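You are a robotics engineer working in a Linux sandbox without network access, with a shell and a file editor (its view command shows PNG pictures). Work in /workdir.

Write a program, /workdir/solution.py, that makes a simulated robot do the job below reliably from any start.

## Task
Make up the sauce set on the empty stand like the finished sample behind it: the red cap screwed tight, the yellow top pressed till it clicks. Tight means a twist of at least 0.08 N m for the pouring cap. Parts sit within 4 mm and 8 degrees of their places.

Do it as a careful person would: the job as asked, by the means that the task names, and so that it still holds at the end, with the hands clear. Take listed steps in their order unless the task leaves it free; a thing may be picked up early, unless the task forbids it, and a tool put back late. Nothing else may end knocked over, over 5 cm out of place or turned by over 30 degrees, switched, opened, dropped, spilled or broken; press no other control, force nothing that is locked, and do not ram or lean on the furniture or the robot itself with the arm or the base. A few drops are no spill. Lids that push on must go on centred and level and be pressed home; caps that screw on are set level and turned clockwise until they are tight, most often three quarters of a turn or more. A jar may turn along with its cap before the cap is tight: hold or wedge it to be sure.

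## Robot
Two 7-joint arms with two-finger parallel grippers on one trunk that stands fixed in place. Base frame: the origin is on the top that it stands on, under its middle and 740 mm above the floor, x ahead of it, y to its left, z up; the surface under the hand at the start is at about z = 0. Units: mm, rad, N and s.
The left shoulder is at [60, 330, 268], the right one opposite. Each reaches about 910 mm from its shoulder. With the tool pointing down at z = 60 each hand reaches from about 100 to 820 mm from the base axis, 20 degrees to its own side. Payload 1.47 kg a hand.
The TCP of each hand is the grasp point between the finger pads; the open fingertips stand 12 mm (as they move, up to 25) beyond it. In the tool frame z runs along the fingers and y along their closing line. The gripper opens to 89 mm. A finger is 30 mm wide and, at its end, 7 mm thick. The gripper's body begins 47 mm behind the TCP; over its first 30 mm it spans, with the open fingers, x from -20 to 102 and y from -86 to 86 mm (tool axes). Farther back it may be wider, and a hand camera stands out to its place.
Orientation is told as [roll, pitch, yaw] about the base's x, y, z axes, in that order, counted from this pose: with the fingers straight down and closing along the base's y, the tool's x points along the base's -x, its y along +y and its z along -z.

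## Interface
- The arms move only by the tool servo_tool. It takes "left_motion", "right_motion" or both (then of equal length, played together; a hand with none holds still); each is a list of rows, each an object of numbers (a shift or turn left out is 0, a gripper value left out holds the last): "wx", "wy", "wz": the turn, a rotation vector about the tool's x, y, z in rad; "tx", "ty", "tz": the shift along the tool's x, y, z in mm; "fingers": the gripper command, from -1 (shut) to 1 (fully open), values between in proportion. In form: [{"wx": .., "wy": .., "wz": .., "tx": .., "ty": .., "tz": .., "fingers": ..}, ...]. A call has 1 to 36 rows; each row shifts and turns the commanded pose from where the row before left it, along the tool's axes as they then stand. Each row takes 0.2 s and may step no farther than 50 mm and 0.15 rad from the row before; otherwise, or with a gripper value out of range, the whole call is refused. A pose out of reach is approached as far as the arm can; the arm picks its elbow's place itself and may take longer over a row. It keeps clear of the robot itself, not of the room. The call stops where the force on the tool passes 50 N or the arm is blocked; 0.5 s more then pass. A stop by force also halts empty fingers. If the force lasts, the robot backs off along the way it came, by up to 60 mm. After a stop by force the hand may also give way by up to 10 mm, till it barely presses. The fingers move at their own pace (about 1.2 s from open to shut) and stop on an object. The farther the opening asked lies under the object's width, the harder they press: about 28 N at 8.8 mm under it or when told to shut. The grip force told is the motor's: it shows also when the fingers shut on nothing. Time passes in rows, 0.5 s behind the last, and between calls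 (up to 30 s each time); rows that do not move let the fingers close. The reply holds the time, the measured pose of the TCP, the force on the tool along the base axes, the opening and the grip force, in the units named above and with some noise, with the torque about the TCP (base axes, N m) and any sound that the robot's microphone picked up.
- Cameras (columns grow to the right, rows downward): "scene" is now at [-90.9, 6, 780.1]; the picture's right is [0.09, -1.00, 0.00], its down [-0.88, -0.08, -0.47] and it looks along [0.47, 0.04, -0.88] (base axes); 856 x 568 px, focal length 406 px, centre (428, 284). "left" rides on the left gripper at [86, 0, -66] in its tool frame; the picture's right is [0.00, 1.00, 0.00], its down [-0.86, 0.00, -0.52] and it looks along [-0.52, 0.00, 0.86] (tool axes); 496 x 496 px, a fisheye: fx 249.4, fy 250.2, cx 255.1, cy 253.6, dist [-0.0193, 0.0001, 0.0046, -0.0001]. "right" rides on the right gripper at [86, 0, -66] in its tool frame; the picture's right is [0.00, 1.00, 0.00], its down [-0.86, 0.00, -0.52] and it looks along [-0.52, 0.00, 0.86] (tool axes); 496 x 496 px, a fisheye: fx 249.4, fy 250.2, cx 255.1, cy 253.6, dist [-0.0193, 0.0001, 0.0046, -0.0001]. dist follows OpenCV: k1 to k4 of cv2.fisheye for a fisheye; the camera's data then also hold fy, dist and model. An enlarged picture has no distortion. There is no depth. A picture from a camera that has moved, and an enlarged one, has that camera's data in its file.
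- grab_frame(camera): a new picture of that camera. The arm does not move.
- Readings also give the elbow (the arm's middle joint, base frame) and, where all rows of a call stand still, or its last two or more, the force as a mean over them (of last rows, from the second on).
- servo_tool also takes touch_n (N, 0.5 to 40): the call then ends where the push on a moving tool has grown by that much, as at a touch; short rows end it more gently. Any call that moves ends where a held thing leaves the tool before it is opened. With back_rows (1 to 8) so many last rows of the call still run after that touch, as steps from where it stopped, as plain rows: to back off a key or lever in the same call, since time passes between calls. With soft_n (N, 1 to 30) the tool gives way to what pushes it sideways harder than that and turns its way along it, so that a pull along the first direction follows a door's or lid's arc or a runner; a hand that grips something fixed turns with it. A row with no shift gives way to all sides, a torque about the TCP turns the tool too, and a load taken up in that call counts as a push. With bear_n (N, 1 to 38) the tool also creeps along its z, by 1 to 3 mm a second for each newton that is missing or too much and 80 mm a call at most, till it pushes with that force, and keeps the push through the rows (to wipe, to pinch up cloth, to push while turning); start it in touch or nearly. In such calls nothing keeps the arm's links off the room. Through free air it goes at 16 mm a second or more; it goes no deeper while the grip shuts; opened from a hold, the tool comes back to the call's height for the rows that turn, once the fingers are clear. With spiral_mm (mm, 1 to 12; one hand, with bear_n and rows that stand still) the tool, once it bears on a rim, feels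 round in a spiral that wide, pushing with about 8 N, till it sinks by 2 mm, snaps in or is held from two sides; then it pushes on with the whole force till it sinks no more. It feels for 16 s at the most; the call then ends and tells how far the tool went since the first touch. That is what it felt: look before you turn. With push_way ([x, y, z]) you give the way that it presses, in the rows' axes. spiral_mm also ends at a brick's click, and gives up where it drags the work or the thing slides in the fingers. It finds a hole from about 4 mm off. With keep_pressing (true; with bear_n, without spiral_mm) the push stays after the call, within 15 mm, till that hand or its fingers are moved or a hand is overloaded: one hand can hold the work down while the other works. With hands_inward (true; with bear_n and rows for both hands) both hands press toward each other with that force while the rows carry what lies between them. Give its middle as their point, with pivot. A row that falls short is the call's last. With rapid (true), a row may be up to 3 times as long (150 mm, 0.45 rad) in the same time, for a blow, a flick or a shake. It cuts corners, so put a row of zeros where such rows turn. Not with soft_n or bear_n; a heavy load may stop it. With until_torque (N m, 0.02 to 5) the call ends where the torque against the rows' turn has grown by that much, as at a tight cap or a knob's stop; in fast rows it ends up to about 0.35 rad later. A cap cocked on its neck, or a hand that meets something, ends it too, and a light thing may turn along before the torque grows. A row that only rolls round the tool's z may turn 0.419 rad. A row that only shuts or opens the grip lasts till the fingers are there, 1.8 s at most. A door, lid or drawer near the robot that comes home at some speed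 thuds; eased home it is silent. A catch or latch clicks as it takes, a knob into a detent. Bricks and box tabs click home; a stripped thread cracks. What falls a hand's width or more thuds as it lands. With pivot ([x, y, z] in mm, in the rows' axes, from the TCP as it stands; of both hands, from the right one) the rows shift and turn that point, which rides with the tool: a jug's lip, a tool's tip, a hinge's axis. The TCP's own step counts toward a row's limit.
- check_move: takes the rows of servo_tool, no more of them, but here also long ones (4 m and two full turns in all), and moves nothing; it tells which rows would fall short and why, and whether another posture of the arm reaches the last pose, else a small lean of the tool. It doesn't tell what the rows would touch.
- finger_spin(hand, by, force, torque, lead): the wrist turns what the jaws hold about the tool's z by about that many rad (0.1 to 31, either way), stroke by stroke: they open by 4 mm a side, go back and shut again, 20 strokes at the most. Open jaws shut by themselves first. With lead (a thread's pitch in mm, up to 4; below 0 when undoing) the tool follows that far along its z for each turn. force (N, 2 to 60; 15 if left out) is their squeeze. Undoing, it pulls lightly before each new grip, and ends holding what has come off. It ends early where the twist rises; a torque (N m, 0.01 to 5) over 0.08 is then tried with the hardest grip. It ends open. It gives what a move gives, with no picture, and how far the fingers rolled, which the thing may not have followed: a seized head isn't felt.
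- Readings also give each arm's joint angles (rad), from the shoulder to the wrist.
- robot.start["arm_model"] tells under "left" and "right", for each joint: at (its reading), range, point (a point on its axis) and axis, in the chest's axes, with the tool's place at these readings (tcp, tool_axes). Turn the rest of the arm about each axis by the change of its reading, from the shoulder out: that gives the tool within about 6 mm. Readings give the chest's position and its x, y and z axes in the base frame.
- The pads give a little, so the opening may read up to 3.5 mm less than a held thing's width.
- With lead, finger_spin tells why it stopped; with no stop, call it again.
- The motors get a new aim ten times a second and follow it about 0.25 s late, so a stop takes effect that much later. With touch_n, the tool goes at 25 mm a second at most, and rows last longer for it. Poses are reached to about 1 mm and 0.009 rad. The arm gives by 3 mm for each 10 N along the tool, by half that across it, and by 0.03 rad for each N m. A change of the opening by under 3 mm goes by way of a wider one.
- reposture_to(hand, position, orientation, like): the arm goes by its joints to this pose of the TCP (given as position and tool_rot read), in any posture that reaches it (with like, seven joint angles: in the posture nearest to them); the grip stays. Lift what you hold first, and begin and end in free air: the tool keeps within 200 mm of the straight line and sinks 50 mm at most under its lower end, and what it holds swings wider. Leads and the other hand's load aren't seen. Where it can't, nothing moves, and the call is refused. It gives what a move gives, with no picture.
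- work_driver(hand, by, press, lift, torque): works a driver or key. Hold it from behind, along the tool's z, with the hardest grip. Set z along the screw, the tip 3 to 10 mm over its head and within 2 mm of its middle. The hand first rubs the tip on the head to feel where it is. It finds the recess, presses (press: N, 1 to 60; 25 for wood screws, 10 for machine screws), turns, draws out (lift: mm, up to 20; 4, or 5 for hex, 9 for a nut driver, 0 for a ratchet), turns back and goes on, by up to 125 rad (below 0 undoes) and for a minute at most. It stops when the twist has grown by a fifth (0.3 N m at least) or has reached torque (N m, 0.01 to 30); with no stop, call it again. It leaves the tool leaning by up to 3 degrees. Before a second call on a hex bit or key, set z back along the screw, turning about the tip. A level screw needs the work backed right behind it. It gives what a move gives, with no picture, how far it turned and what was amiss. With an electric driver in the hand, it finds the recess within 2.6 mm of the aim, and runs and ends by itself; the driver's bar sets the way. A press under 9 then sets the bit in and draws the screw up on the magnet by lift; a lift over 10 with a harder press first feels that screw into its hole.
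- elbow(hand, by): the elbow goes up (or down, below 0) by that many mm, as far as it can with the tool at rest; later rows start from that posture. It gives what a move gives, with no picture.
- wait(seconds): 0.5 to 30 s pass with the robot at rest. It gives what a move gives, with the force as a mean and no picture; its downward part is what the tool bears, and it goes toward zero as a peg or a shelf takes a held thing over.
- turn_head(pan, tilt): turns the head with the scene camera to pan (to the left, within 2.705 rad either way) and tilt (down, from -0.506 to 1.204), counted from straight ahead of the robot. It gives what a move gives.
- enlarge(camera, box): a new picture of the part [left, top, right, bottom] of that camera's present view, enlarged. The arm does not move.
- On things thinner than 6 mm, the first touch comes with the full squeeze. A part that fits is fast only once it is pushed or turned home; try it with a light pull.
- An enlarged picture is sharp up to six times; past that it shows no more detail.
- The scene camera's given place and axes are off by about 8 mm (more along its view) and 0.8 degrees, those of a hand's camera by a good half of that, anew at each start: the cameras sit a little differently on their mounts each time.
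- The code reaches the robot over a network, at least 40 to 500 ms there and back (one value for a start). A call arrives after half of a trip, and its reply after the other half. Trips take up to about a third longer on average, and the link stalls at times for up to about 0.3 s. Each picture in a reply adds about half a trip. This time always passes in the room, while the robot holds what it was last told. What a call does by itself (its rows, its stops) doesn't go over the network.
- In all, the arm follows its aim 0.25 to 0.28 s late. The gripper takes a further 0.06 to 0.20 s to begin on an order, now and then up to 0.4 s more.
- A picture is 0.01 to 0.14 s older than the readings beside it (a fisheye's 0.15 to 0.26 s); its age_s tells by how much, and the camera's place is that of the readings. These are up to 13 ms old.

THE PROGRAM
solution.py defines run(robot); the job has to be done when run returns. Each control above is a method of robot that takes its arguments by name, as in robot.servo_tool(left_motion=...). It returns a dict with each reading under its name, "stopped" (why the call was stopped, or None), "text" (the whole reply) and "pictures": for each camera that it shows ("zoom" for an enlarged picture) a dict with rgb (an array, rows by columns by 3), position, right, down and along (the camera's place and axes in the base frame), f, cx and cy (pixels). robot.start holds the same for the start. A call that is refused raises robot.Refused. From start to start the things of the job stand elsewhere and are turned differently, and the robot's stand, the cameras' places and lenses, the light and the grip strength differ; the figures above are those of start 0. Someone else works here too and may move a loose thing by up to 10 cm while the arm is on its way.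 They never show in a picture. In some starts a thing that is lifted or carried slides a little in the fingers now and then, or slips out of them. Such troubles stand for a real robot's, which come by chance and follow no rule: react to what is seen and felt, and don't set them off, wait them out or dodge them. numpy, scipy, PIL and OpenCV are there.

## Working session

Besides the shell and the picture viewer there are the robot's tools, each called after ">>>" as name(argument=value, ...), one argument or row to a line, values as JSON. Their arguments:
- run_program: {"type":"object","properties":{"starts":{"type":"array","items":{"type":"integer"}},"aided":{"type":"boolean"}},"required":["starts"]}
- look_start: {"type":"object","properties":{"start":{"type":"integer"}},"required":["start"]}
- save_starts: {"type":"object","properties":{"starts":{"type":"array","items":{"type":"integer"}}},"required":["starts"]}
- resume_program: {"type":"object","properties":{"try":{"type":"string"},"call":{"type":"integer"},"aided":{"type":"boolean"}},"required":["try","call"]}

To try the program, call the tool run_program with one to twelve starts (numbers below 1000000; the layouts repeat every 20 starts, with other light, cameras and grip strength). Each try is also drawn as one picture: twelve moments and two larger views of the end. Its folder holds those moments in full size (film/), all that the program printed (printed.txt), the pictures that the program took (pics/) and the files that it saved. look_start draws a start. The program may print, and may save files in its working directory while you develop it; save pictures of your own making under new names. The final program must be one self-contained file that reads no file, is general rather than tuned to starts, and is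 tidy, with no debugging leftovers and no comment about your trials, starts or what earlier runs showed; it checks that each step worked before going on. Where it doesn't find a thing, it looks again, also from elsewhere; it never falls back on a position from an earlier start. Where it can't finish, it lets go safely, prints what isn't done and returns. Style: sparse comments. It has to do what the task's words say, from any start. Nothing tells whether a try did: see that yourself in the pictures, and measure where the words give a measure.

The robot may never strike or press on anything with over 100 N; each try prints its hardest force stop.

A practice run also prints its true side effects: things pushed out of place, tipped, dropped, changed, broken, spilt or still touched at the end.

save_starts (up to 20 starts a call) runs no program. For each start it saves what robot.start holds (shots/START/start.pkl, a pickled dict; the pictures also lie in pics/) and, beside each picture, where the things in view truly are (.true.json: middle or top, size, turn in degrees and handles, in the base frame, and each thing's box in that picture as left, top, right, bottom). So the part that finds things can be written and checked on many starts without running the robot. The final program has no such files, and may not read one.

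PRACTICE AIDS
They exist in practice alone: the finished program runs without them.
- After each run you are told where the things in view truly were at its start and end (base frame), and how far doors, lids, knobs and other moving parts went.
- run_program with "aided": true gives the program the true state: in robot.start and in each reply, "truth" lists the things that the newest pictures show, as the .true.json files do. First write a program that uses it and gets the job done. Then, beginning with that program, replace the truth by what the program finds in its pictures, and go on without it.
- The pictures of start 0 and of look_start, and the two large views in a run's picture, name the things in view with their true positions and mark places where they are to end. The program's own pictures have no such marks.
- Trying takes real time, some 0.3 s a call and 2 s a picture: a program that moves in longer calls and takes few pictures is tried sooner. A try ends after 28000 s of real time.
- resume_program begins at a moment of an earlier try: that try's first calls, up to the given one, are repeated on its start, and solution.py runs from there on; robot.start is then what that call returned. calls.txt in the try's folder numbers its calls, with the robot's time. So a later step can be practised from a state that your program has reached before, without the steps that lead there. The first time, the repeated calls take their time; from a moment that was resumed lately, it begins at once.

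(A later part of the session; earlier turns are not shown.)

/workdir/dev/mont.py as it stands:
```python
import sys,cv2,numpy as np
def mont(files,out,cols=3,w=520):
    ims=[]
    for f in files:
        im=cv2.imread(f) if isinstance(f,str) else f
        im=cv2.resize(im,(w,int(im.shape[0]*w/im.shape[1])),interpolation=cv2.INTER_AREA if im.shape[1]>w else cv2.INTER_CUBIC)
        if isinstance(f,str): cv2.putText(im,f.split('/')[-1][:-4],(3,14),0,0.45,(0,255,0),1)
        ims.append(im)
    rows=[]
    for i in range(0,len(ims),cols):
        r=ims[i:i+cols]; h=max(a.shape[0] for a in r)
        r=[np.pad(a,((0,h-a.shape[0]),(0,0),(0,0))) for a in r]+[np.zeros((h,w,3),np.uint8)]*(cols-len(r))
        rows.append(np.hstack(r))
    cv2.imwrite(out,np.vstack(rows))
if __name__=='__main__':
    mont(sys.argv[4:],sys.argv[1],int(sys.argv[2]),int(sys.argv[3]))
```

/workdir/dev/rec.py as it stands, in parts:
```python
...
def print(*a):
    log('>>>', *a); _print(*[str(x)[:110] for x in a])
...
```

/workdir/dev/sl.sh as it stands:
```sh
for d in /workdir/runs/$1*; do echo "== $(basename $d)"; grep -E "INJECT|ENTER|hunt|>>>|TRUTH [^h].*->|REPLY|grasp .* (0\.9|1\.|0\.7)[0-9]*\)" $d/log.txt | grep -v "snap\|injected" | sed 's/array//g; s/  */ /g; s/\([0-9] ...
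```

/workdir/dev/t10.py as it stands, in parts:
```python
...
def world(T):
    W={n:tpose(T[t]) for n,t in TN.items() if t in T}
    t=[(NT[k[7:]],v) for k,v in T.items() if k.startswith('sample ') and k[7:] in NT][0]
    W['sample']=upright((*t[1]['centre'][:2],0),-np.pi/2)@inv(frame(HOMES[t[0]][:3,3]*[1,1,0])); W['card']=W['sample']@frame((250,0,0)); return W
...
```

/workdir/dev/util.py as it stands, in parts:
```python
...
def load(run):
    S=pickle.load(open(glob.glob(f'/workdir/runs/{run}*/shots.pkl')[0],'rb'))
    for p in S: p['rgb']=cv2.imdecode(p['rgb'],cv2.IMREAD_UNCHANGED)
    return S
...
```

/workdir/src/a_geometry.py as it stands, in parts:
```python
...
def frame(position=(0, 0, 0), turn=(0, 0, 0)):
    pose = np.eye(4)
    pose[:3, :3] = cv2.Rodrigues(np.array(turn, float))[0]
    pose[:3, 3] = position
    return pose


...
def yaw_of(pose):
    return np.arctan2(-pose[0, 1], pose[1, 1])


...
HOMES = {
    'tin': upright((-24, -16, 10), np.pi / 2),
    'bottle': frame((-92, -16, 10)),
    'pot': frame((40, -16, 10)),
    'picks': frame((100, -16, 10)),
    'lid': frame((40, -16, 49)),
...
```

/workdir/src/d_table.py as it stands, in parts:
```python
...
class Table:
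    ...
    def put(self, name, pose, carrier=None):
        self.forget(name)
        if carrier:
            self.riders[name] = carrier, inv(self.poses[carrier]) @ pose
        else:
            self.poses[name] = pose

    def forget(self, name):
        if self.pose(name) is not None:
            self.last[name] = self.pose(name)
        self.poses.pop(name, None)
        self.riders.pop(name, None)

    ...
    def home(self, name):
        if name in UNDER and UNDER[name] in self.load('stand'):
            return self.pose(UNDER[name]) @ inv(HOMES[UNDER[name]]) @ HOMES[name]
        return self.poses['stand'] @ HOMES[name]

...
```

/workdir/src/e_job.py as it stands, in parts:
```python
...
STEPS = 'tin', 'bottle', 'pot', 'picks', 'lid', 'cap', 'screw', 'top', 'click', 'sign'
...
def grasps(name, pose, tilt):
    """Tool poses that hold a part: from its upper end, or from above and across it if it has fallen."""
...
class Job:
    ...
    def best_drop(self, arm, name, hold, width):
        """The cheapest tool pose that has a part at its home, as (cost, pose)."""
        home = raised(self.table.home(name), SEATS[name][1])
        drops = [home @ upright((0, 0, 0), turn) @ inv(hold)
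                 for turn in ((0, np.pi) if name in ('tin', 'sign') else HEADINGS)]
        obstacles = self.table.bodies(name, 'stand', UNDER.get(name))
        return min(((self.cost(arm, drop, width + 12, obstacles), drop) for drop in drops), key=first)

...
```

>>> run_program(
  starts=[4,5,8,9],
  aided=true,
)

```text
start 4: the program ran to its end; ended at 2104 s after 1074 calls; force stops 0; side effects: none; picture: runs/028_start4/film.png
truly, at the start (base frame, mm): sauce stand middle [279.0, -58.0, 15.0], turned -87.0 degrees; sauce bottle middle [399.0, -140.0, 44.0], turned -52.0 degrees; spice tin middle [396.0, -20.0, 31.0], turned 126.0 degrees; mustard pot middle [217.0, -257.0, 23.0], turned 91.0 degrees; toothpick pot middle [396.0, 130.0, 33.0], turned 129.0 degrees; table number sign middle [228.0, 290.0, 66.0], turned -118.0 degrees; mustard pot lid middle [132.0, 30.0, 14.0], turned 101.0 degrees; pouring cap middle [376.0, 74.0, 17.0], turned -84.0 degrees; shaker top middle [311.0, -311.0, 7.0], turned 68.0 degrees; sample pouring cap middle [564.0, 62.0, 101.0], turned -90.0 degrees; sample sauce bottle middle [564.0, 62.0, 54.0], turned -90.0 degrees; sample shaker top middle [564.0, -6.0, 69.0], turned 0.0 degrees; sample spice tin middle [564.0, -6.0, 41.0], turned 0.0 degrees; sample table number sign middle [614.0, -30.0, 68.0], turned -90.0 degrees; sample mustard pot lid middle [564.0, -70.0, 63.0], turned -90.0 degrees; sample sauce stand middle [580.0, -30.0, 15.0], turned -90.0 degrees
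truly, at the end (base frame, mm): sauce stand middle [279.0, -58.0, 15.0], turned -87.0 degrees; sauce bottle middle [257.0, 33.0, 54.0], turned 38.0 degrees; spice tin middle [262.0, -34.0, 41.0], turned -177.0 degrees; mustard pot middle [266.0, -99.0, 33.0], turned -12.0 degrees; toothpick pot middle [267.0, -159.0, 43.0], turned 147.0 degrees; table number sign middle [276.0, 139.0, 3.0], turned 162.0 degrees; mustard pot lid middle [266.0, -99.0, 63.0], turned -140.0 degrees; pouring cap middle [257.0, 33.0, 101.0], turned 136.0 degrees; shaker top middle [262.0, -34.0, 69.0], turned 56.0 degrees; sign holder middle [228.0, 290.0, 12.0], turned -118.0 degrees
Trouble: injected slip.
Trouble: injected slip.
Trouble: the red cap is not where it was.
Trouble: injected slip.
Trouble: there is no room to grip the table sign.
Trouble: there is no room to grip the table sign.
Trouble: there is no room to grip the table sign.
Trouble: there is no room to grip the table sign.
Trouble: there is no room to grip the table sign.
Trouble: there is no room to grip the table sign.
Trouble: there is no room to grip the table sign.
Trouble: there is no room to grip the table sign.
Trouble: there is no room to grip the table sign.
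Trouble: there is no room to grip the table sign.
Trouble: there is no room to grip the table sign.
Trouble: there is no room to grip the table sign.
Trouble: there is no room to grip the table sign.
Trouble: there is no room to grip the table sign.
Trouble: there is no room to grip the table sign.
Not done: sign

start 5: the program ran to its end; ended at 1010 s after 608 calls; force stops 0; side effects: none; picture: runs/028_start5/film.png
truly, at the start (base frame, mm): sauce stand middle [300.0, -70.0, 15.0], turned 171.0 degrees; sauce bottle middle [72.0, -208.0, 44.0], turned 79.0 degrees; spice tin middle [206.0, 297.0, 31.0], turned -126.0 degrees; mustard pot middle [343.0, -283.0, 23.0], turned 106.0 degrees; toothpick pot middle [394.0, 61.0, 33.0], turned -68.0 degrees; table number sign middle [290.0, 209.0, 66.0], turned -77.0 degrees; mustard pot lid middle [296.0, 86.0, 14.0], turned 59.0 degrees; pouring cap middle [90.0, 25.0, 17.0], turned -52.0 degrees; shaker top middle [321.0, -202.0, 7.0], turned -157.0 degrees; sample pouring cap middle [514.0, 62.0, 101.0], turned -90.0 degrees; sample sauce bottle middle [514.0, 62.0, 54.0], turned -90.0 degrees; sample shaker top middle [514.0, -6.0, 69.0], turned 0.0 degrees; sample mustard pot lid middle [514.0, -70.0, 63.0], turned -90.0 degrees; sign holder middle [290.0, 209.0, 12.0], turned -77.0 degrees; sample toothpick pot middle [514.0, -130.0, 43.0], turned -90.0 degrees; sample spice tin middle [514.0, -6.0, 41.0], turned 0.0 degrees
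truly, at the end (base frame, mm): sauce stand middle [300.0, -70.0, 15.0], turned 171.0 degrees; sauce bottle middle [394.0, -70.0, 54.0], turned -21.0 degrees; spice tin middle [328.0, -58.0, 41.0], turned -101.0 degrees; mustard pot middle [263.0, -48.0, 33.0], turned -38.0 degrees; toothpick pot middle [205.0, -38.0, 43.0], turned 72.0 degrees; table number sign middle [296.0, -103.0, 68.0], turned 170.0 degrees; mustard pot lid middle [264.0, -49.0, 63.0], turned -164.0 degrees; pouring cap middle [394.0, -70.0, 101.0], turned -55.0 degrees; shaker top middle [328.0, -58.0, 69.0], turned -77.0 degrees
Trouble: injected slip.
Trouble: injected slip.
Trouble: injected slip.
The sauce set is made up.

start 8: the program ran to its end; ended at 1991 s after 1006 calls; force stops 0; side effects: none; picture: runs/028_start8/film.png
truly, at the start (base frame, mm): sauce stand middle [262.0, 43.0, 15.0], turned -86.0 degrees; sauce bottle middle [366.0, -95.0, 44.0], turned -98.0 degrees; spice tin middle [467.0, 249.0, 31.0], turned 18.0 degrees; mustard pot middle [153.0, 146.0, 23.0], turned -97.0 degrees; toothpick pot middle [409.0, 28.0, 33.0], turned 176.0 degrees; table number sign middle [157.0, 405.0, 66.0], turned -53.0 degrees; mustard pot lid middle [287.0, 304.0, 14.0], turned 101.0 degrees; pouring cap middle [205.0, 233.0, 17.0], turned 142.0 degrees; shaker top middle [191.0, -143.0, 7.0], turned -121.0 degrees; sample toothpick pot middle [514.0, -30.0, 43.0], turned -90.0 degrees; sample mustard pot lid middle [514.0, 30.0, 63.0], turned -90.0 degrees; sample mustard pot middle [514.0, 30.0, 33.0], turned -90.0 degrees; sample shaker top middle [514.0, 94.0, 69.0], turned 0.0 degrees; sample card middle [530.0, -180.0, 35.0], turned -90.0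 degrees; sample table number sign middle [564.0, 70.0, 68.0], turned -90.0 degrees; sample pouring cap middle [514.0, 162.0, 101.0], turned -90.0 degrees
truly, at the end (base frame, mm): sauce stand middle [262.0, 43.0, 15.0], turned -86.0 degrees; sauce bottle middle [239.0, 133.0, 54.0], turned -110.0 degrees; spice tin middle [244.0, 64.0, 41.0], turned 6.0 degrees; mustard pot middle [249.0, 1.0, 33.0], turned -111.0 degrees; toothpick pot middle [253.0, -57.0, 43.0], turned 106.0 degrees; table number sign middle [295.0, 46.0, 68.0], turned 94.0 degrees; mustard pot lid middle [249.0, 0.0, 63.0], turned -98.0 degrees; pouring cap middle [236.0, 184.0, 13.0], turned -70.0 degrees; shaker top middle [244.0, 64.0, 70.0], turned -117.0 degrees; sign holder middle [157.0, 404.0, 12.0], turned -54.0 degrees
Trouble: the sauce bottle or the stand is gone from its place.
Trouble: the mustard pot is not where it was.
Trouble: injected slip.
Trouble: injected slip.
Trouble: there is no room to grip the red cap.
Trouble: there is no room to grip the red cap.
Trouble: there is no room to grip the red cap.
Trouble: there is no room to grip the red cap.
Trouble: there is no room to grip the red cap.
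Trouble: there is no room to grip the red cap.
Trouble: there is no room to grip the red cap.
Trouble: the left arm cannot take the table sign that way.
Trouble: the left arm fell short.
Trouble: injected slip.
Trouble: there is no room to grip the red cap.
Trouble: there is no room to grip the red cap.
Trouble: there is no room to grip the red cap.
Trouble: there is no room to grip the red cap.
Trouble: there is no room to grip the red cap.
Trouble: there is no room to grip the red cap.
Trouble: there is no room to grip the red cap.
Trouble: there is no room to grip the red cap.
Not done: cap, screw

start 9: the program ran to its end; ended at 1869 s after 1019 calls; force stops 0; side effects: none; picture: runs/028_start9/film.png
truly, at the start (base frame, mm): sauce stand middle [298.0, -18.0, 15.0], turned -85.0 degrees; sauce bottle middle [472.0, -46.0, 44.0], turned 2.0 degrees; spice tin middle [263.0, 338.0, 31.0], turned -165.0 degrees; mustard pot middle [432.0, 59.0, 23.0], turned -8.0 degrees; toothpick pot middle [185.0, -400.0, 33.0], turned -111.0 degrees; table number sign middle [384.0, 262.0, 66.0], turned -92.0 degrees; mustard pot lid middle [430.0, 168.0, 14.0], turned 71.0 degrees; pouring cap middle [232.0, 168.0, 17.0], turned -118.0 degrees; shaker top middle [424.0, -137.0, 7.0], turned -157.0 degrees; sample pouring cap middle [564.0, 62.0, 101.0], turned -90.0 degrees; sample toothpick pot middle [564.0, -130.0, 43.0], turned -90.0 degrees; sample mustard pot lid middle [564.0, -70.0, 63.0], turned -90.0 degrees; sign holder middle [384.0, 262.0, 12.0], turned -92.0 degrees; sample shaker top middle [564.0, -6.0, 69.0], turned 0.0 degrees; sample mustard pot middle [564.0, -70.0, 33.0], turned -90.0 degrees; sample sauce bottle middle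 [564.0, 62.0, 54.0], turned -90.0 degrees
truly, at the end (base frame, mm): sauce stand middle [298.0, -19.0, 15.0], turned -85.0 degrees; sauce bottle middle [274.0, 70.0, 54.0], turned 97.0 degrees; spice tin middle [280.0, 3.0, 41.0], turned -175.0 degrees; mustard pot middle [286.0, -59.0, 33.0], turned -78.0 degrees; toothpick pot middle [291.0, -119.0, 43.0], turned -150.0 degrees; table number sign middle [440.0, 164.0, 3.0], turned -129.0 degrees; mustard pot lid middle [287.0, -59.0, 63.0], turned 86.0 degrees; pouring cap middle [274.0, 70.0, 101.0], turned 78.0 degrees; shaker top middle [280.0, 3.0, 69.0], turned -32.0 degrees
Trouble: injected slip.
Trouble: injected slip.
Trouble: injected slip.
Trouble: there is no room to grip the table sign.
Trouble: there is no room to grip the table sign.
Trouble: there is no room to grip the table sign.
Trouble: there is no room to grip the table sign.
Trouble: there is no room to grip the table sign.
Trouble: there is no room to grip the table sign.
Trouble: there is no room to grip the table sign.
Trouble: there is no room to grip the table sign.
Trouble: there is no room to grip the table sign.
Trouble: there is no room to grip the table sign.
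Trouble: there is no room to grip the table sign.
Trouble: there is no room to grip the table sign.
Trouble: there is no room to grip the table sign.
Trouble: there is no room to grip the table sign.
Trouble: there is no room to grip the table sign.
Not done: sign
```

```bash
cd /workdir; sh dev/sl.sh 028 190 | awk '{k=$3" "$4" "$5" "$6; c[k]++; if (c[k]<=4 || /==|INJECT/) print; if (/==/) delete c}' | head -150
```

```text
== 028_start4
 327.8 #202 REPLY servo_tool {'heard': 'thud'}
 329.0 #203 INJECT lid 4 10 height 121.0 [204.46 -17.84]
 355.7 #222 hunt lid 180 3 0.66 (([204.46, -21.58, 13.46]), 0.37)
 389.4 #238 hunt lid 15 3 0.75 (([204.37, -21.59, 14.18]), 1.08)
 389.4 #238 ENTER lid standing [204.37 -21.59 14.18] err [-0.63 -0.59 0.18] lean 1.08 true 0
 484.0 #293 REPLY servo_tool {'heard': 'thud'}
 485.3 #294 INJECT cap 8 13 height 139.2 [296.38 41.78]
 514.1 #313 hunt cap 180 3 0.36 (([292.11, 52.79, 27.16]), 136.29)
 570.3 #329 hunt cap 15 3 0 0
 598.9 #343 hunt cap 180 3 0.7 (([298.33, 39.43, 47.75]), 0.22)
 630.6 #359 hunt cap 15 3 0.65 (([297.99, 39.69, 47.58]), 0.08)
 630.6 #359 ENTER cap astray [297.99 39.69 47.58] err [-1.01 -0.31 0.58] lean 0.08 true 0
 660.6 #372 >>> Trouble: the red cap is not where it was.
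 688.0 #391 hunt cap 180 3 0.7 (([297.98, 39.56, 47.5 ]), 0.22)
 719.5 #407 hunt cap 15 3 0.64 (([298.16, 39.8 , 47.58]), 0.15)
 719.5 #407 ENTER cap astray [298.16 39.8 47.58] err [-0.84 -0.2 0.58] lean 0.15 true 0
1002.6 #574 INJECT sign 7 21 height 42.01 [301.39 198.9 ]
1028.3 #593 hunt sign 180 3 0.85 (([274.77, 138.62, 2.43]), 89.89)
1070.9 #609 hunt sign 15 3 0.84 (([274.89, 138.96, 2.99]), 89.69)
1070.9 #609 ENTER sign astray [274.89 138.96 2.99] err [-1.11 -0.04 -0.01] lean 89.69 true 90
1070.9 #609 >>> Trouble: there is no room to grip the table sign.
1098.4 #625 hunt sign 180 3 0.84 (([274.78, 138.9 , 2.82]), 89.76)
1142.2 #641 hunt sign 15 3 0.81 (([275.25, 138.85, 3.48]), 90.08)
1142.2 #641 ENTER sign astray [275.25 138.85 3.48] err [-0.75 -0.15 0.48] lean 90.08 true 90
1142.2 #641 >>> Trouble: there is no room to grip the table sign.
1169.4 #657 hunt sign 180 3 0.84 (([274.77, 138.56, 2.66]), 89.86)
1212.3 #673 hunt sign 15 3 0.84 (([275.13, 138.82, 2.58]), 89.55)
1212.3 #673 ENTER sign astray [275.13 138.82 2.58] err [-0.87 -0.18 -0.42] lean 89.55 true 90
1212.3 #673 >>> Trouble: there is no room to grip the table sign.
1239.9 #689 hunt sign 180 3 0.85 (([274.9 , 138.71, 2.29]), 89.82)
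1284.5 #705 hunt sign 15 3 0.84 (([274.93, 138.8 , 2.87]), 89.73)
1284.5 #705 ENTER sign astray [274.93 138.8 2.87] err [-1.07 -0.2 -0.13] lean 89.73 true 90
1284.5 #705 >>> Trouble: there is no room to grip the table sign.
1355.5 #737 ENTER sign astray [275.02 138.62 3.11] err [-0.98 -0.38 0.11] lean 89.94 true 90
1427.8 #769 ENTER sign astray [275.06 139.04 2.69] err [-0.94 0.04 -0.31] lean 89.58 true 90
1498.9 #801 ENTER sign astray [274.95 138.93 2.94] err [-1.05 -0.07 -0.06] lean 89.78 true 90
1590.7 #846 ENTER sign astray [275.16 138.72 3.25] err [-0.84 -0.28 0.25] lean 89.98 true 90
1662.5 #878 ENTER sign astray [274.74 138.76 2.87] err [-1.26 -0.24 -0.13] lean 89.78 true 90
1735.1 #910 ENTER sign astray [275.2 138.66 3.14] err [-0.8 -0.34 0.14] lean 89.99 true 90
1807.4 #942 ENTER sign astray [274.86 139.28 2.72] err [-1.14 0.28 -0.28] lean 89.57 true 90
1877.8 #974 ENTER sign astray [274.95 138.77 2.72] err [-1.05 -0.23 -0.28] lean 89.63 true 90
1947.6 #1006 ENTER sign astray [275.22 138.81 3.07] err [-0.78 -0.19 0.07] lean 90.0 true 90
2019.3 #1038 ENTER sign astray [275.13 138.9 3.5 ] err [-0.87 -0.1 0.5 ] lean 90.08 true 90
2091.6 #1070 ENTER sign astray [274.8 138.97 2.88] err [-1.2 -0.03 -0.12] lean 89.62 true 90
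2104.1 #1074 >>> Not done: sign
== 028_start5
 163.0 #91 TRUTH sauce bottle [72.0, -208.0, 44.0] -> [72.0, -211.0, 44.0] yaw 79.0 tilt 0
 337.9 #207 INJECT lid 2 12 height 25.2 [293.74 61.81]
 368.4 #228 hunt lid 180 3 0.69 (([279.48, 64.15, 13.47]), 0.94)
 401.4 #244 hunt lid 15 3 0.79 (([279.57, 63.83, 13.58]), 0.66)
 401.4 #244 ENTER lid standing [279.57 63.83 13.58] err [-0.43 -1.17 -0.42] lean 0.66 true 0
 486.3 #296 INJECT cap 1 16 height 42.0 [115.57 27.67]
 511.8 #315 hunt cap 180 3 0.78 (([117.75, -10.85, 17.6 ]), 0.60)
 544.0 #332 hunt cap 15 3 0.77 (([118.38, -10.65, 17.62]), 0.03)
 544.0 #332 ENTER cap standing [118.38 -10.65 17.62] err [ 0.38 -0.65 0.62] lean 0.03 true 0
 840.5 #518 INJECT sign 5 16 height 67.02 [322.34 116.15]
 867.3 #537 hunt sign 180 3 0.84 (([270.65, 89.57, 3.01]), 90.13)
 916.7 #553 hunt sign 15 3 0.84 (([270.89, 89.56, 3.18]), 90.09)
 916.7 #553 ENTER sign astray [270.89 89.56 3.18] err [-0.11 -0.44 0.18] lean 90.09 true 90
 986.9 #592 REPLY check_move {'right hand would fall short': "row 1 (row 1: the arm would meet the robot's body; short by 91.0 mm and 0.0 rad; another posture of the arm reaches the last pos
1010.4 #608 >>> The sauce set is made up.
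== 028_start8
 154.3 #75 >>> Trouble: the sauce bottle or the stand is gone from its place.
 248.5 #123 TRUTH mustard pot [153.0, 146.0, 23.0] -> [151.0, 163.0, 23.0] yaw -97.0 tilt 0
 248.5 #124 TRUTH mustard pot [151.0, 163.0, 23.0] -> [149.0, 197.0, 23.0] yaw -100.0 tilt 0
 248.5 #124 >>> Trouble: the mustard pot is not where it was.
 407.9 #217 INJECT lid 15 22 height 89.0 [297.48 92.92]
 438.3 #236 hunt lid 180 3 0.59 (([298.85, 95.21, 33.48]), 179.39)
 475.7 #252 hunt lid 15 3 0.62 (([299.04, 95.34, 43.98]), 0.86)
 475.7 #252 ENTER lid astray [299.04 95.34 43.98] err [ 0.04 0.34 -0.02] lean 0.86 true 0
 563.9 #304 REPLY servo_tool {'heard': 'thud'}
 565.4 #305 INJECT cap 6 9 height 139.2 [235.88 158. ]
 594.6 #324 hunt cap 180 3 0.57 (([235.87, 184.4 , 14.02]), 127.44)
 629.5 #340 hunt cap 15 3 0.67 (([236.2 , 184.47, 13.52]), 128.73)
 629.5 #340 ENTER cap astray [236.2 184.47 13.52] err [0.2 0.47 0.52] lean 128.74 true 129
 629.5 #340 >>> Trouble: there is no room to grip the red cap.
 664.1 #356 hunt cap 180 3 0.62 (([236.07, 184.34, 13.8 ]), 127.50)
 699.2 #372 hunt cap 15 3 0.55 (([236.43, 184.42, 13.42]), 128.46)
 699.2 #372 ENTER cap astray [236.43 184.42 13.42] err [0.43 0.42 0.42] lean 128.46 true 129
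 699.2 #372 >>> Trouble: there is no room to grip the red cap.
 733.8 #388 hunt cap 180 3 0.62 (([236.1 , 184.47, 13.81]), 127.71)
 769.2 #404 hunt cap 15 3 0.69 (([236.19, 184.41, 13.32]), 128.69)
 769.2 #404 ENTER cap astray [236.19 184.41 13.32] err [0.19 0.41 0.32] lean 128.7 true 129
 769.2 #404 >>> Trouble: there is no room to grip the red cap.
 803.2 #420 hunt cap 180 3 0.61 (([236.07, 184.39, 13.98]), 127.68)
 838.0 #436 hunt cap 15 3 0.69 (([236.2 , 184.43, 13.35]), 128.75)
 838.0 #436 ENTER cap astray [236.2 184.43 13.35] err [0.2 0.43 0.35] lean 128.75 true 129
 838.0 #436 >>> Trouble: there is no room to grip the red cap.
 907.6 #468 ENTER cap astray [236.32 184.48 13.52] err [0.32 0.48 0.52] lean 128.65 true 129
 976.6 #500 ENTER cap astray [236.27 184.42 13.72] err [0.27 0.42 0.72] lean 128.67 true 129
1045.9 #532 ENTER cap astray [236.26 184.41 13.42] err [0.26 0.41 0.42] lean 128.78 true 129
1158.2 #597 grasp sign 10.18 6 ('left', -52.70, 0.96)
1165.1 #603 REPLY check_move {'left hand would fall short': "row 2 (row 2: the arm would meet the robot's body; short by 16.0 mm and 0.0 rad; another posture of the arm reaches the last pose
1165.1 #603 >>> Trouble: the left arm cannot take the table sign that way.
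1170.7 #606 grasp sign 14.18 6 ('left', -52.70, 0.96)
1183.8 #616 REPLY servo_tool {'left hand out of reach, approached as far as the arm can': "row 7 (row 7: the arm would meet the robot's body; short by 5.0 mm and 0.0 rad)"}
1183.8 #616 >>> Trouble: the left arm fell short.
1191.2 #621 grasp sign 12.38 6 ('left', 127.11, 0.95)
1218.5 #639 INJECT sign 13 29 height 67.02 [303.12 324.58]
1244.2 #658 hunt sign 180 3 0.69 (([293.23, 321.83, 58.29]), 0.06)
1286.9 #674 hunt sign 15 3 0.69 (([293.26, 321.52, 58.25]), 0.19)
1286.9 #674 ENTER sign astray [293.26 321.52 58.25] err [0.26 0.52 0.25] lean 0.19 true 0
1361.1 #719 ENTER top astray [243.59 64.63 70.95] err [-0.41 0.63 0.95] lean 1.53 true 0
1414.6 #747 ENTER cap astray [236.25 184.53 13.57] err [0.25 0.53 0.57] lean 128.75 true 129
1484.9 #779 ENTER cap astray [236.33 184.49 13.39] err [0.33 0.49 0.39] lean 128.72 true 129
1558.5 #811 ENTER cap astray [236.3 184.46 13.37] err [0.3 0.46 0.37] lean 128.61 true 129
1628.5 #843 ENTER cap astray [236.25 184.48 13.53] err [0.25 0.48 0.53] lean 128.72 true 129
1695.1 #875 ENTER cap astray [236.11 184.41 13.42] err [0.11 0.41 0.42] lean 128.56 true 129
1768.4 #907 ENTER cap astray [236.38 184.6 13.32] err [0.38 0.6 0.32] lean 128.8 true 129
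1838.5 #939 ENTER cap astray [236.15 184.56 13.42] err [0.15 0.56 0.42] lean 128.69 true 129
1909.8 #971 ENTER cap astray [235.96 184.5 13.39] err [-0.04 0.5 0.39] lean 128.78 true 129
1943.5 #987 hunt top 180 3 0.83 (([243.44, 64.36, 71.09]), 1.20)
1976.7 #1003 hunt top 15 3 0.76 (([243.8 , 64.61, 70.66]), 0.20)
1991.1 #1006 >>> Not done: cap, screw
== 028_start9
 313.2 #206 INJECT lid 11 24 height 73.2 [380.35 50.97]
 342.9 #225 hunt lid 180 3 0.74 (([384.1 , 50.67, 12.97]), 0.81)
 378.3 #241 hunt lid 15 3 0.77 (([384.31, 50.75, 13.39]), 1.00)
 378.3 #241 ENTER lid standing [384.31 50.75 13.39] err [-0.69 -0.25 -0.61] lean 1.01 true 0
 462.0 #296 INJECT cap 2 6 height 164.2 [251.41 130.48]
 485.0 #313 hunt cap 180 3 0.72 (([257. , 145.75, 17.31]), 0.26)
 515.6 #329 hunt cap 15 3 0.75 (([257.09, 145.82, 17.25]), 0.07)
 515.6 #329 ENTER cap standing [257.09 145.82 17.25] err [-0.91 -0.18 0.25] lean 0.07 true 0
 803.2 #519 INJECT sign 5 24 height 66.01 [390.6 203.43]
 828.7 #538 hunt sign 180 3 0.84 (([439.76, 163.48, 2.67]), 90.25)
 873.0 #554 hunt sign 15 3 0.84 (([439.79, 163.72, 2.61]), 89.93)
 873.0 #554 ENTER sign astray [439.79 163.72 2.61] err [-0.21 -0.28 -0.39] lean 89.94 true 90
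 873.0 #554 >>> Trouble: there is no room to grip the table sign.
 898.5 #570 hunt sign 180 3 0.85 (([439.55, 163.86, 2.63]), 90.10)
 943.1 #586 hunt sign 15 3 0.84 (([439.99, 163.68, 2.86]), 90.08)
 943.1 #586 ENTER sign astray [439.99 163.68 2.86] err [-0.01 -0.32 -0.14] lean 90.09 true 90
 943.1 #586 >>> Trouble: there is no room to grip the table sign.
 969.0 #602 hunt sign 180 3 0.84 (([439.65, 163.76, 2.53]), 89.96)
1014.0 #618 hunt sign 15 3 0.81 (([439.74, 163.92, 2.87]), 90.13)
1014.0 #618 ENTER sign astray [439.74 163.92 2.87] err [-0.26 -0.08 -0.13] lean 90.14 true 90
1014.0 #618 >>> Trouble: there is no room to grip the table sign.
1039.7 #634 hunt sign 180 3 0.84 (([439.62, 163.56, 2.68]), 90.14)
1083.4 #650 hunt sign 15 3 0.83 (([439.88, 163.75, 2.76]), 90.12)
1083.4 #650 ENTER sign astray [439.88 163.75 2.76] err [-0.12 -0.25 -0.24] lean 90.13 true 90
1083.4 #650 >>> Trouble: there is no room to grip the table sign.
1151.5 #682 ENTER sign astray [439.93 163.55 2.69] err [-0.07 -0.45 -0.31] lean 90.21 true 90
1219.5 #714 ENTER sign astray [439.81 163.66 2.47] err [-0.19 -0.34 -0.53] lean 90.12 true 90
1289.3 #746 ENTER sign astray [439.67 163.78 2.56] err [-0.33 -0.22 -0.44] lean 89.77 true 90
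1377.0 #791 ENTER sign astray [439.7 163.72 2.66] err [-0.3 -0.28 -0.34] lean 90.22 true 90
1445.6 #823 ENTER sign astray [440.01 163.76 2.83] err [ 0.01 -0.24 -0.17] lean 90.18 true 90
1514.4 #855 ENTER sign astray [439.89 163.79 2.73] err [-0.11 -0.21 -0.27] lean 89.79 true 90
1583.5 #887 ENTER sign astray [440.06 163.69 2.66] err [ 0.06 -0.31 -0.34] lean 90.15 true 90
1652.0 #919 ENTER sign astray [439.7 163.68 2.49] err [-0.3 -0.32 -0.51] lean 90.04 true 90
1721.9 #951 ENTER sign astray [439.96 163.5 2.8 ] err [-0.04 -0.5 -0.2 ] lean 90.3 true 90
```

```bash
cd /workdir; for d in runs/0{19,20,21,22,23,24,26}_*; do f=$d/log.txt; [ -f $f ] || f=$d/printed.txt; n=$(grep -c "STEP" $f); s=$(grep -E "slipped|left the tool|lies oddly" $f | grep -v REPLY | cut -c1-110 | tr '\n' '|'); echo "$(basename $d) $n $s"; done 2>/dev/null | cut -c1-330
```

```text
019_start0 14 
019_start1 11 
019_start2 13 
019_start3 13 
020_start0 12 
020_start10 10 
020_start11 12 
020_start12 18 
020_start13 10 
020_start3 11 
020_start4 17 
020_start5 10 
020_start6 10 
020_start7 13 
020_start8 16 
020_start9 12 
021_start8 0 
022_start12 1 
022_start14 1 
022_start15 1 
022_start16 1 
022_start17 1 
022_start24 1 
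022_start28 3 
022_start3 1 
022_start4 1 
022_start5 1 
022_start7 1 
022_start8 1 
023_start25 1 
023_start45 1 
023_start5 1 
023_start65 1 
024_start41 11  567.8 #314 >>> Trouble: stopped in row 7 (right hand): the held thing left the tool; the commanded pose is no|
024_start42 10 
024_start43 10 
024_start44 11 
024_start48 22  184.8 #104 >>> Trouble: stopped in row 8 (left hand): the held thing left the tool; the commanded pose is now| 732.0 #470 >>> Trouble: stopped in row 14 (left hand): the held thing left the tool; the commanded pose is no|
024_start54 10 
024_start55 11 
024_start56 11 
024_start57 11 
024_start58 19 
024_start59 12 
024_start85 10 
026_start41 12  108.0 #54 >>> Trouble: stopped in row 8 (left hand): the held thing left the tool; the commanded pose is now |
026_start46 11 
026_start48 14  254.8 #163 >>> Trouble: stopped in row 8 (right hand): the held thing left the tool; the commanded pose is no|
026_start58 12 
```

```bash
cd /workdir; export OMP_NUM_THREADS=1 OPENBLAS_NUM_THREADS=1; cat > dev/worlds.py <<'EOF'
from util import *
import os
class Fake: pass
def job_for(layout, upto=0):
    W=pickle.load(open('/workdir/dev/worlds.pkl','rb'))[layout]; r=Fake(); r.start=pickle.load(open('/workdir/shots/%d/start.pkl'%layout,'rb')); j=Job(r)
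    for n,p in W.items():
        if n not in('sign','card'): j.table.poses[n]=p
    for st in STEPS[:upto]:
        if st in HOMES: j.table.put(st,j.table.home(st),'stand')
    return j
if __name__=='__main__':
    from t10 import world,F
    out={}
    for run in F:
        S=pickle.load(open(glob.glob(f'/workdir/runs/{run}*/shots.pkl')[0],'rb')); out[int(run.split('start')[1])%20]=world(S[-1]['truth'])
    pickle.dump(out,open('dev/worlds.pkl','wb')); print(sorted(out))
EOF
python3 dev/worlds.py; cat > dev/t41.py <<'EOF'
from worlds import *
part,of=int(sys.argv[1]),int(sys.argv[2])
for L in range(part,20,of):
    j=job_for(L,9); j.table.forget('sign'); flat=frame((300,0,3))@frame(turn=(np.pi/2,0,0))
    s='%2d stand %s yaw %4.0f '%(L,j.table.poses['stand'][:2,3].round(),np.degrees(yaw_of(j.table.poses['stand'])))
    for arm in j.arms:
        s+=' | '+arm.side[0]
        for tilt in (0.48,0.72,0.96,-0.48,-0.72,-0.96):
            g=grasps('sign',flat,tilt); s+=' %5.1f'%min(j.best_drop(arm,'sign',inv(x)@flat,46)[0] for x in g)
    print(s,flush=True)
EOF
python3 dev/t41.py 0 2 > /tmp/a.txt & python3 dev/t41.py 1 2 > /tmp/b.txt; wait; cat /tmp/a.txt /tmp/b.txt | sort -n; sed -n '/INJECT sign/,$p' runs/028_start5/log.txt | grep -v HELD | cut -c1-200
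```

```text
[0, 1, 2, 3, 4, 5, 6, 7, 8, 9, 10, 11, 12, 13, 14, 15, 16, 17, 18, 19]
 0 stand [340.  87.] yaw  -84  | l   2.6   3.7   2.1   5.2   4.2   3.6 | r   6.4   5.8   4.4   7.5   6.2   5.2
 1 stand [289.  34.] yaw -104  | l   1.1   1.0   1.0   6.0   4.6   4.2 | r   1.8   1.8   1.7   3.6   3.4   2.9
 2 stand [295. -21.] yaw  -93  | l   2.1   1.7   1.7   4.2   3.9   3.8 | r   1.5   1.2   1.1   3.9   3.5   3.2
 3 stand [301. -46.] yaw  -90  | l   2.4   2.3   2.3   4.3   4.2   4.0 | r   1.2   1.1   1.1   3.8   3.7   3.5
 4 stand [279. -58.] yaw  -87  | l   2.7   2.6   2.5   4.5   4.4   4.1 | r   1.2   1.1   1.1   inf   3.8   3.6
 5 stand [300. -70.] yaw  171  | l   6.3   5.8   5.2   7.7   6.3   5.8 | r   3.1   2.8   2.5   4.2   3.3   3.2
 6 stand [283. -21.] yaw  -93  | l   2.1   1.7   1.7   4.3   3.9   3.7 | r   1.6   1.2   1.1   3.9   3.5   3.2
 7 stand [311.  -2.] yaw  -90  | l   2.0   1.5   1.3   4.1   3.4   3.2 | r   1.9   1.5   1.3   4.1   3.4   3.2
 8 stand [262.  43.] yaw  -86  | l   1.4   1.4   1.1   3.9   3.6   3.3 | r   2.6   2.6   2.3   4.6   4.4   4.2
 9 stand [298. -18.] yaw  -85  | l   1.9   1.5   1.5   3.9   3.5   3.2 | r   1.5   1.1   1.1   4.0   3.6   3.4
10 stand [318.  39.] yaw -101  | l   1.7   1.5   1.0   6.1   4.7   4.3 | r   2.5   2.4   1.9   3.8   3.6   3.2
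11 stand [302. -30.] yaw  -91  | l   2.3   1.9   1.9   4.3   4.0   3.8 | r   1.5   1.1   1.1   3.9   3.6   3.3
12 stand [354. -31.] yaw  -83  | l   4.7   4.3   2.0   4.9   3.9   3.5 | r   4.4   3.9   1.3   5.0   4.1   3.9
13 stand [300. -30.] yaw  -90  | l   2.4   1.9   1.9   4.4   3.9   3.7 | r   1.6   1.1   1.1   4.0   3.6   3.4
14 stand [289.  65.] yaw  -91  | l   1.3   1.1   1.1   inf   3.8   3.6 | r   3.0   2.8   2.7   4.7   4.5   4.3
15 stand [308. -91.] yaw  -91  | l   3.8   3.6   3.4   5.0   5.0   4.9 | r   1.2   1.2   1.0   5.7   4.3   3.7
16 stand [286.  48.] yaw -100  | l   1.1   1.0   1.0   5.9   4.5   3.8 | r   2.2   2.2   2.1   4.0   3.9   3.4
17 stand [292.  40.] yaw  -87  | l   1.2   1.1   1.1   3.7   3.6   3.3 | r   2.3   2.2   2.2   4.3   4.3   4.1
18 stand [267. -12.] yaw  -91  | l   1.9   1.9   1.4   3.9   3.7   3.4 | r   1.6   1.6   1.1   3.7   3.5   3.2
19 stand [279. -71.] yaw  -89  | l   3.0   2.9   2.9   4.7   4.7   4.4 | r   1.1   1.1   1.1  10.6   3.8   3.6
 840.5 #518 INJECT sign 5 16 height 67.02 [322.34 116.15]
 840.5 #518 >>> Trouble: injected slip.
 851.8 #525 STEP sign 851.8
 867.3 #537 hunt sign 180 3 0.84 (array([270.65,  89.57,   3.01]), 90.13393056159713)
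 916.7 #553 hunt sign 15 3 0.84 (array([270.89,  89.56,   3.18]), 90.09192446834122)
 916.7 #553 ENTER sign astray [270.89  89.56   3.18] err [-0.11 -0.44  0.18] lean 90.09 true 90
 916.7 #553 grasp sign 8.96 46 ('right', 34.690846094086375, 0.2400000000000021)
 936.8 #563 measure sign 0.79 [0.12 0.38 0.  ] [ 0.01 -0.02  0.01]
 942.8 #565 measure sign 0.75 [-0.   -0.33  0.  ] [-0.    0.01  0.  ]
 946.1 #568 measure sign 0.65 [ 0.23 -0.35  0.  ] [0. 0. 0.]
 947.9 #569 gripped sign 46.1 28.2
 947.9 #570 measure sign 0.67 [0.18 0.32 0.  ] [0.   0.   0.02]
 950.3 #571 route [ 48.  49.  48.  59.  78.  97. 117. 124. 124. 123. 123. 123. 122. 121. 121. 120. 120. 119. 119. 111.  92.  73.  74.]
 957.3 #574    TRUTH held sign err [ 0.69 -0.64 -0.35] tilt 1 vs 0.16 yaw 171.0 vs 170.72
 957.3 #575    TRUTH held sign err [ 0.69 -0.64 -0.35] tilt 1 vs 0.16 yaw 171.0 vs 170.72
 957.3 #575 hold sign 0.79 [-0.14 -0.03  0.21] 0.16 [0.79 0.78 0.76 0.76 0.42 0.43 0.3  0.32 0.32]
 960.4 #577    TRUTH held sign err [ 1.08 -0.04 -0.71] tilt 1 vs 0.21 yaw 171.0 vs 170.83
 960.4 #577 measure stand 0.72 [-0.01  0.44  0.  ] [0.   0.   0.01]
 966.5 #580    TRUTH held sign err [ 1.05 -0.03 -0.91] tilt 1 vs 0.2 yaw 171.0 vs 170.78
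 966.5 #580 front 0.81 [-1.76 -1.26 -1.01] [ 0.56  0.06 -0.83]
 966.5 #580 sign 0.76 [-0.  0.  0.] [0.22 0.43 0.07] [0.61 0.1  1.72]
 977.5 #585 down sign True 0.69 [ 0.7 -0.5  0.3] [0.15 0.74]
 981.2 #588 measure stand 0.71 [0.2  0.19 0.  ] [ 0.    0.   -0.01]
 981.2 #589 front 0.81 [-1.94 -1.31 -0.61] [ 0.72 -0.13 -0.11]
 981.2 #589 measure sign 0.72 [-0.17 -0.24 -1.71] [-0.01 -0.01 -0.01]
 981.2 #589 inspect sign [ 0.   -0.49 -1.71] 0.01 0.43
 981.2 #589 STEP check 981.2
 986.9 #592    REPLY check_move {'right hand would fall short': "row 1 (row 1: the arm would meet the robot's body; short by 91.0 mm and 0.0 rad; another posture of the arm reaches the last pose)"}
1006.0 #607 measure stand 0.79 [0.43 0.58 0.  ] [0. 0. 0.]
1006.0 #607 check picks 0.79 [0.03 0.35 0.71] 0.55
1006.0 #607 check lid 0.71 [ 0.08 -0.78 -0.01] 0.36
1006.0 #607 check top 0.94 [0.32 0.58 0.36] 4.6
1006.0 #607 check cap 0.86 [-0.17 -0.06  0.78] 0.38
1006.0 #607 check sign 0.78 [ 0.47  0.39 -0.38] 0.39
1010.4 #608 >>> The sauce set is made up.
1010.4 #608 cpu 167.78
1010.4 #608 FINAL tin [ 1.79 -0.05  0.6 ] turn -2.0 tilt 0
1010.4 #608 FINAL bottle [ 0.63 -1.41  0.4 ] turn 0.0 tilt 0
1010.4 #608 FINAL pot [ 0.   -0.06  0.  ] turn 0.0 tilt 0
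1010.4 #608 FINAL picks [1.27 0.55 0.5 ] turn 0.0 tilt 0
1010.4 #608 FINAL lid [ 1.   -1.06  0.4 ] turn 0.0 tilt 0
1010.4 #608 FINAL cap [ 0.63 -1.41  0.  ] turn 0.0 tilt 0
1010.4 #608 FINAL top [ 1.79 -0.05  0.  ] turn 0.0 tilt 0
1010.4 #608 FINAL sign [1.32 0.58 0.  ] turn -1.0 tilt 0
```

```bash
cd /workdir; grep -v HELD runs/028_start8/log.txt | awk '$1>1040 && $1<1160 || $1>1330 && $1<1365 || $1>1915' | cut -c1-170; grep -h " check [a-z]* 0" runs/02[678]*/log.txt | awk '{print $4,$5,$NF}' | sort | awk '{printf "%s %s %s; ", $1,$2,$3} END {print ""}'
```

```text
1045.9 #532 hunt cap 15 3 0.66 (array([236.26, 184.41,  13.42]), 128.77740045322292)
1045.9 #532 ENTER cap astray [236.26 184.41  13.42] err [0.26 0.41 0.42] lean 128.78 true 129
1045.9 #532 grasp cap inf 34 None
1045.9 #532 >>> Trouble: there is no room to grip the red cap.
1062.7 #536 STEP top 1062.7
1062.7 #536 grasp top 5.17 37 ('right', 90.0, 0.0)
1072.6 #543 measure top 0.76 [ 0.34 -0.2   0.  ] [0. 0. 0.]
1078.3 #545 measure top 0.88 [-0.24  0.44  0.  ] [0. 0. 0.]
1085.0 #550 measure top 0.74 [ 0.03 -0.19  0.  ] [0. 0. 0.]
1088.4 #552 gripped top 37.1 28.0
1088.4 #553 measure top 0.67 [-0.71 -0.16  0.  ] [0. 0. 0.]
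1091.2 #554 route [ 49.  74.  99.  99. 100. 100. 100. 100. 100. 100.]
1095.3 #557    TRUTH held top err [ 0.39 -0.31  0.2 ] tilt 0 vs 0.33 yaw -115.0 vs 5.5
1095.3 #558    TRUTH held top err [ 0.39 -0.31  0.2 ] tilt 0 vs 0.33 yaw -115.0 vs 5.5
1095.3 #558 hold top 0.62 [ 0.01 -0.07  0.12] 0.33 [0.62 0.6  0.59 0.59 0.27 0.53 0.52 0.5  0.48 0.48 0.46 0.48]
1098.6 #560    TRUTH held top err [ 0.55 -0.19 -0.51] tilt 0 vs 0.29 yaw -115.0 vs 5.5
1098.6 #560 hold top 0.62 [-0.07  0.14 -0.06] 0.29 [0.62 0.6  0.59 0.59 0.28 0.53 0.54 0.5  0.46 0.46 0.46 0.46]
1098.6 #560 measure stand 0.66 [ 0.16 -2.33  0.  ] [0. 0. 0.]
1098.6 #560 measure tin 0.46 [0.04 0.87 0.  ] [ 0.  0. -0.]
1109.5 #567 down top True 5.36 [ 0.  -0.4  1.7] [0.26 0.63]
1111.5 #569    TRUTH held top err [ 1.23  0.19 -0.46] tilt 0 vs 0.42 yaw -115.0 vs 5.5
1111.5 #569 hold top 0.65 [ 0.07  0.25 -0.36] 0.42 [0.65 0.64 0.62 0.62 0.62]
1111.5 #569 measure stand 0.65 [ 0.09 -0.51  0.  ] [ 0.  0. -0.]
1111.5 #569 measure tin 0.5 [-0.31  0.46  0.  ] [ 0.  0. -0.]
1116.9 #571 down top True -0.81 [-0.5 -0.5  1.4] [-0.21  0.81]
1120.7 #574 measure stand 0.73 [-0.45  3.96  0.  ] [ 0.  0. -0.]
1120.7 #574 measure top 0.87 [-0.72  1.86  0.57] [0. 0. 0.]
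1120.7 #574 inspect top [-0.34 -2.15  2.57] 0.0 0.0
1120.7 #574 STEP click 1120.7
1138.7 #585 measure stand 0.87 [0.07 0.11 0.  ] [0. 0. 0.]
1138.7 #585 measure top 0.94 [ 0.15 -1.06  0.76] [0. 0. 0.]
1151.7 #593    REPLY servo_tool {'heard': 'snap'}
1151.7 #593 press [-0.65 -1.04 -0.36] [-0.8  0.5  1.1] thudsnap
1154.0 #594 press [ 0.45 -1.04 -0.56] [-0.3  0.1  0.2] thudsnap
1158.2 #597 measure stand 0.85 [ 0.06 -0.04  0.  ] [ 0.  0. -0.]
1158.2 #597 measure top 0.94 [ 0.23 -1.04  0.42] [0. 0. 0.]
1158.2 #597 top [-0.12 -3.19  2.42]
1158.2 #597 STEP sign 1158.2
1158.2 #597 grasp sign 10.18 6 ('left', -52.700404742799414, 0.9600000000000004)
1334.7 #700 down sign True 1.39 [ 0.1 -1.1  0.6] [0.02 0.5 ]
1338.3 #703 measure stand 0.76 [-0.1   0.17  0.  ] [0. 0. 0.]
1338.3 #704 front 0.79 [ 7.23  5.11 -0.94] [-0.63 -0.52 -0.51]
1338.3 #704 measure sign 0.85 [-0.3   1.21  0.34] [0.01 0.   0.  ]
1338.3 #704 inspect sign [-0.2   0.99  0.34] 0.04 0.35
1338.3 #704 STEP check 1338.3
1361.1 #719 measure stand 0.76 [ 0.02 -0.47  0.  ] [0. 0. 0.]
1361.1 #719 check top 0.94 [-0.1  -3.04  1.96] 1.53
1361.1 #719 ENTER top astray [243.59  64.63  70.95] err [-0.41  0.63  0.95] lean 1.53 true 0
1361.1 #719 check lid 0.82 [ 0.14 -0.84  0.23] 0.18
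1361.1 #719 check picks 0.85 [1.11 0.64 1.33] 0.93
1361.1 #719 check sign 0.77 [-0.55  1.51  0.04] 0.12
1361.1 #719 STEP cap 1361.1
1926.0 #975 STEP top 1926.0
1943.5 #987 hunt top 180 3 0.83 (array([243.44,  64.36,  71.09]), 1.2099666133149043)
1976.7 #1003 hunt top 15 3 0.76 (array([243.8 ,  64.61,  70.66]), 0.20739571819110109)
1991.1 #1006 >>> Not done: cap, screw
1991.1 #1006 cpu 520.26
1991.1 #1006 FINAL tin [-0.36 -1.83  0.6 ] turn 2.0 tilt 0
1991.1 #1006 FINAL bottle [-0.62 -0.66  0.4 ] turn 0.0 tilt 0
1991.1 #1006 FINAL pot [ 0.17 -0.98  0.  ] turn 0.0 tilt 0
1991.1 #1006 FINAL picks [-0.01  0.87  0.5 ] turn 0.0 tilt 0
1991.1 #1006 FINAL lid [ 0.17 -1.98  0.4 ] turn 0.0 tilt 0
1991.1 #1006 FINAL cap [ -3.62  50.34 -88.  ] turn 0.0 tilt 129
1991.1 #1006 FINAL top [-0.36 -1.83  1.  ] turn 0.0 tilt 0
1991.1 #1006 FINAL sign [-0.92  0.63  0.  ] turn 0.0 tilt 0
cap 0.82 0.17; cap 0.82 0.22; cap 0.83 0.23; cap 0.83 0.41; cap 0.84 0.53; cap 0.85 0.39; cap 0.86 0.1; cap 0.86 0.23; cap 0.86 0.38; cap 0.88 0.18; lid 0.71 0.36; lid 0.74 0.09; lid 0.75 0.21; lid 0.77 0.31; lid 0.78 0.3; lid 0.78 0.59; lid 0.8 0.32; lid 0.81 0.08; lid 0.81 0.58; lid 0.82 0.18; lid 0.83 0.2; picks 0.78 0.11; picks 0.79 0.14; picks 0.79 0.55; picks 0.79 0.86; picks 0.8 1.1; picks 0.81 0.28; picks 0.82 0.82; picks 0.82 1.07; picks 0.83 0.73; picks 0.83 1.47; picks 0.85 0.93; sign 0.75 0.02; sign 0.75 0.1; sign 0.75 0.13; sign 0.75 0.14; sign 0.75 0.26; sign 0.77 0.12; sign 0.78 0.19; sign 0.78 0.39; sign 0.79 0.08; sign 0.81 0.31; top 0.92 1.46; top 0.92 1.56; top 0.92 2.37; top 0.93 0.89; top 0.93 1.14; top 0.93 2.79; top 0.94 1.12; top 0.94 1.19; top 0.94 1.53; top 0.94 1.54; top 0.94 4.6; 
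```

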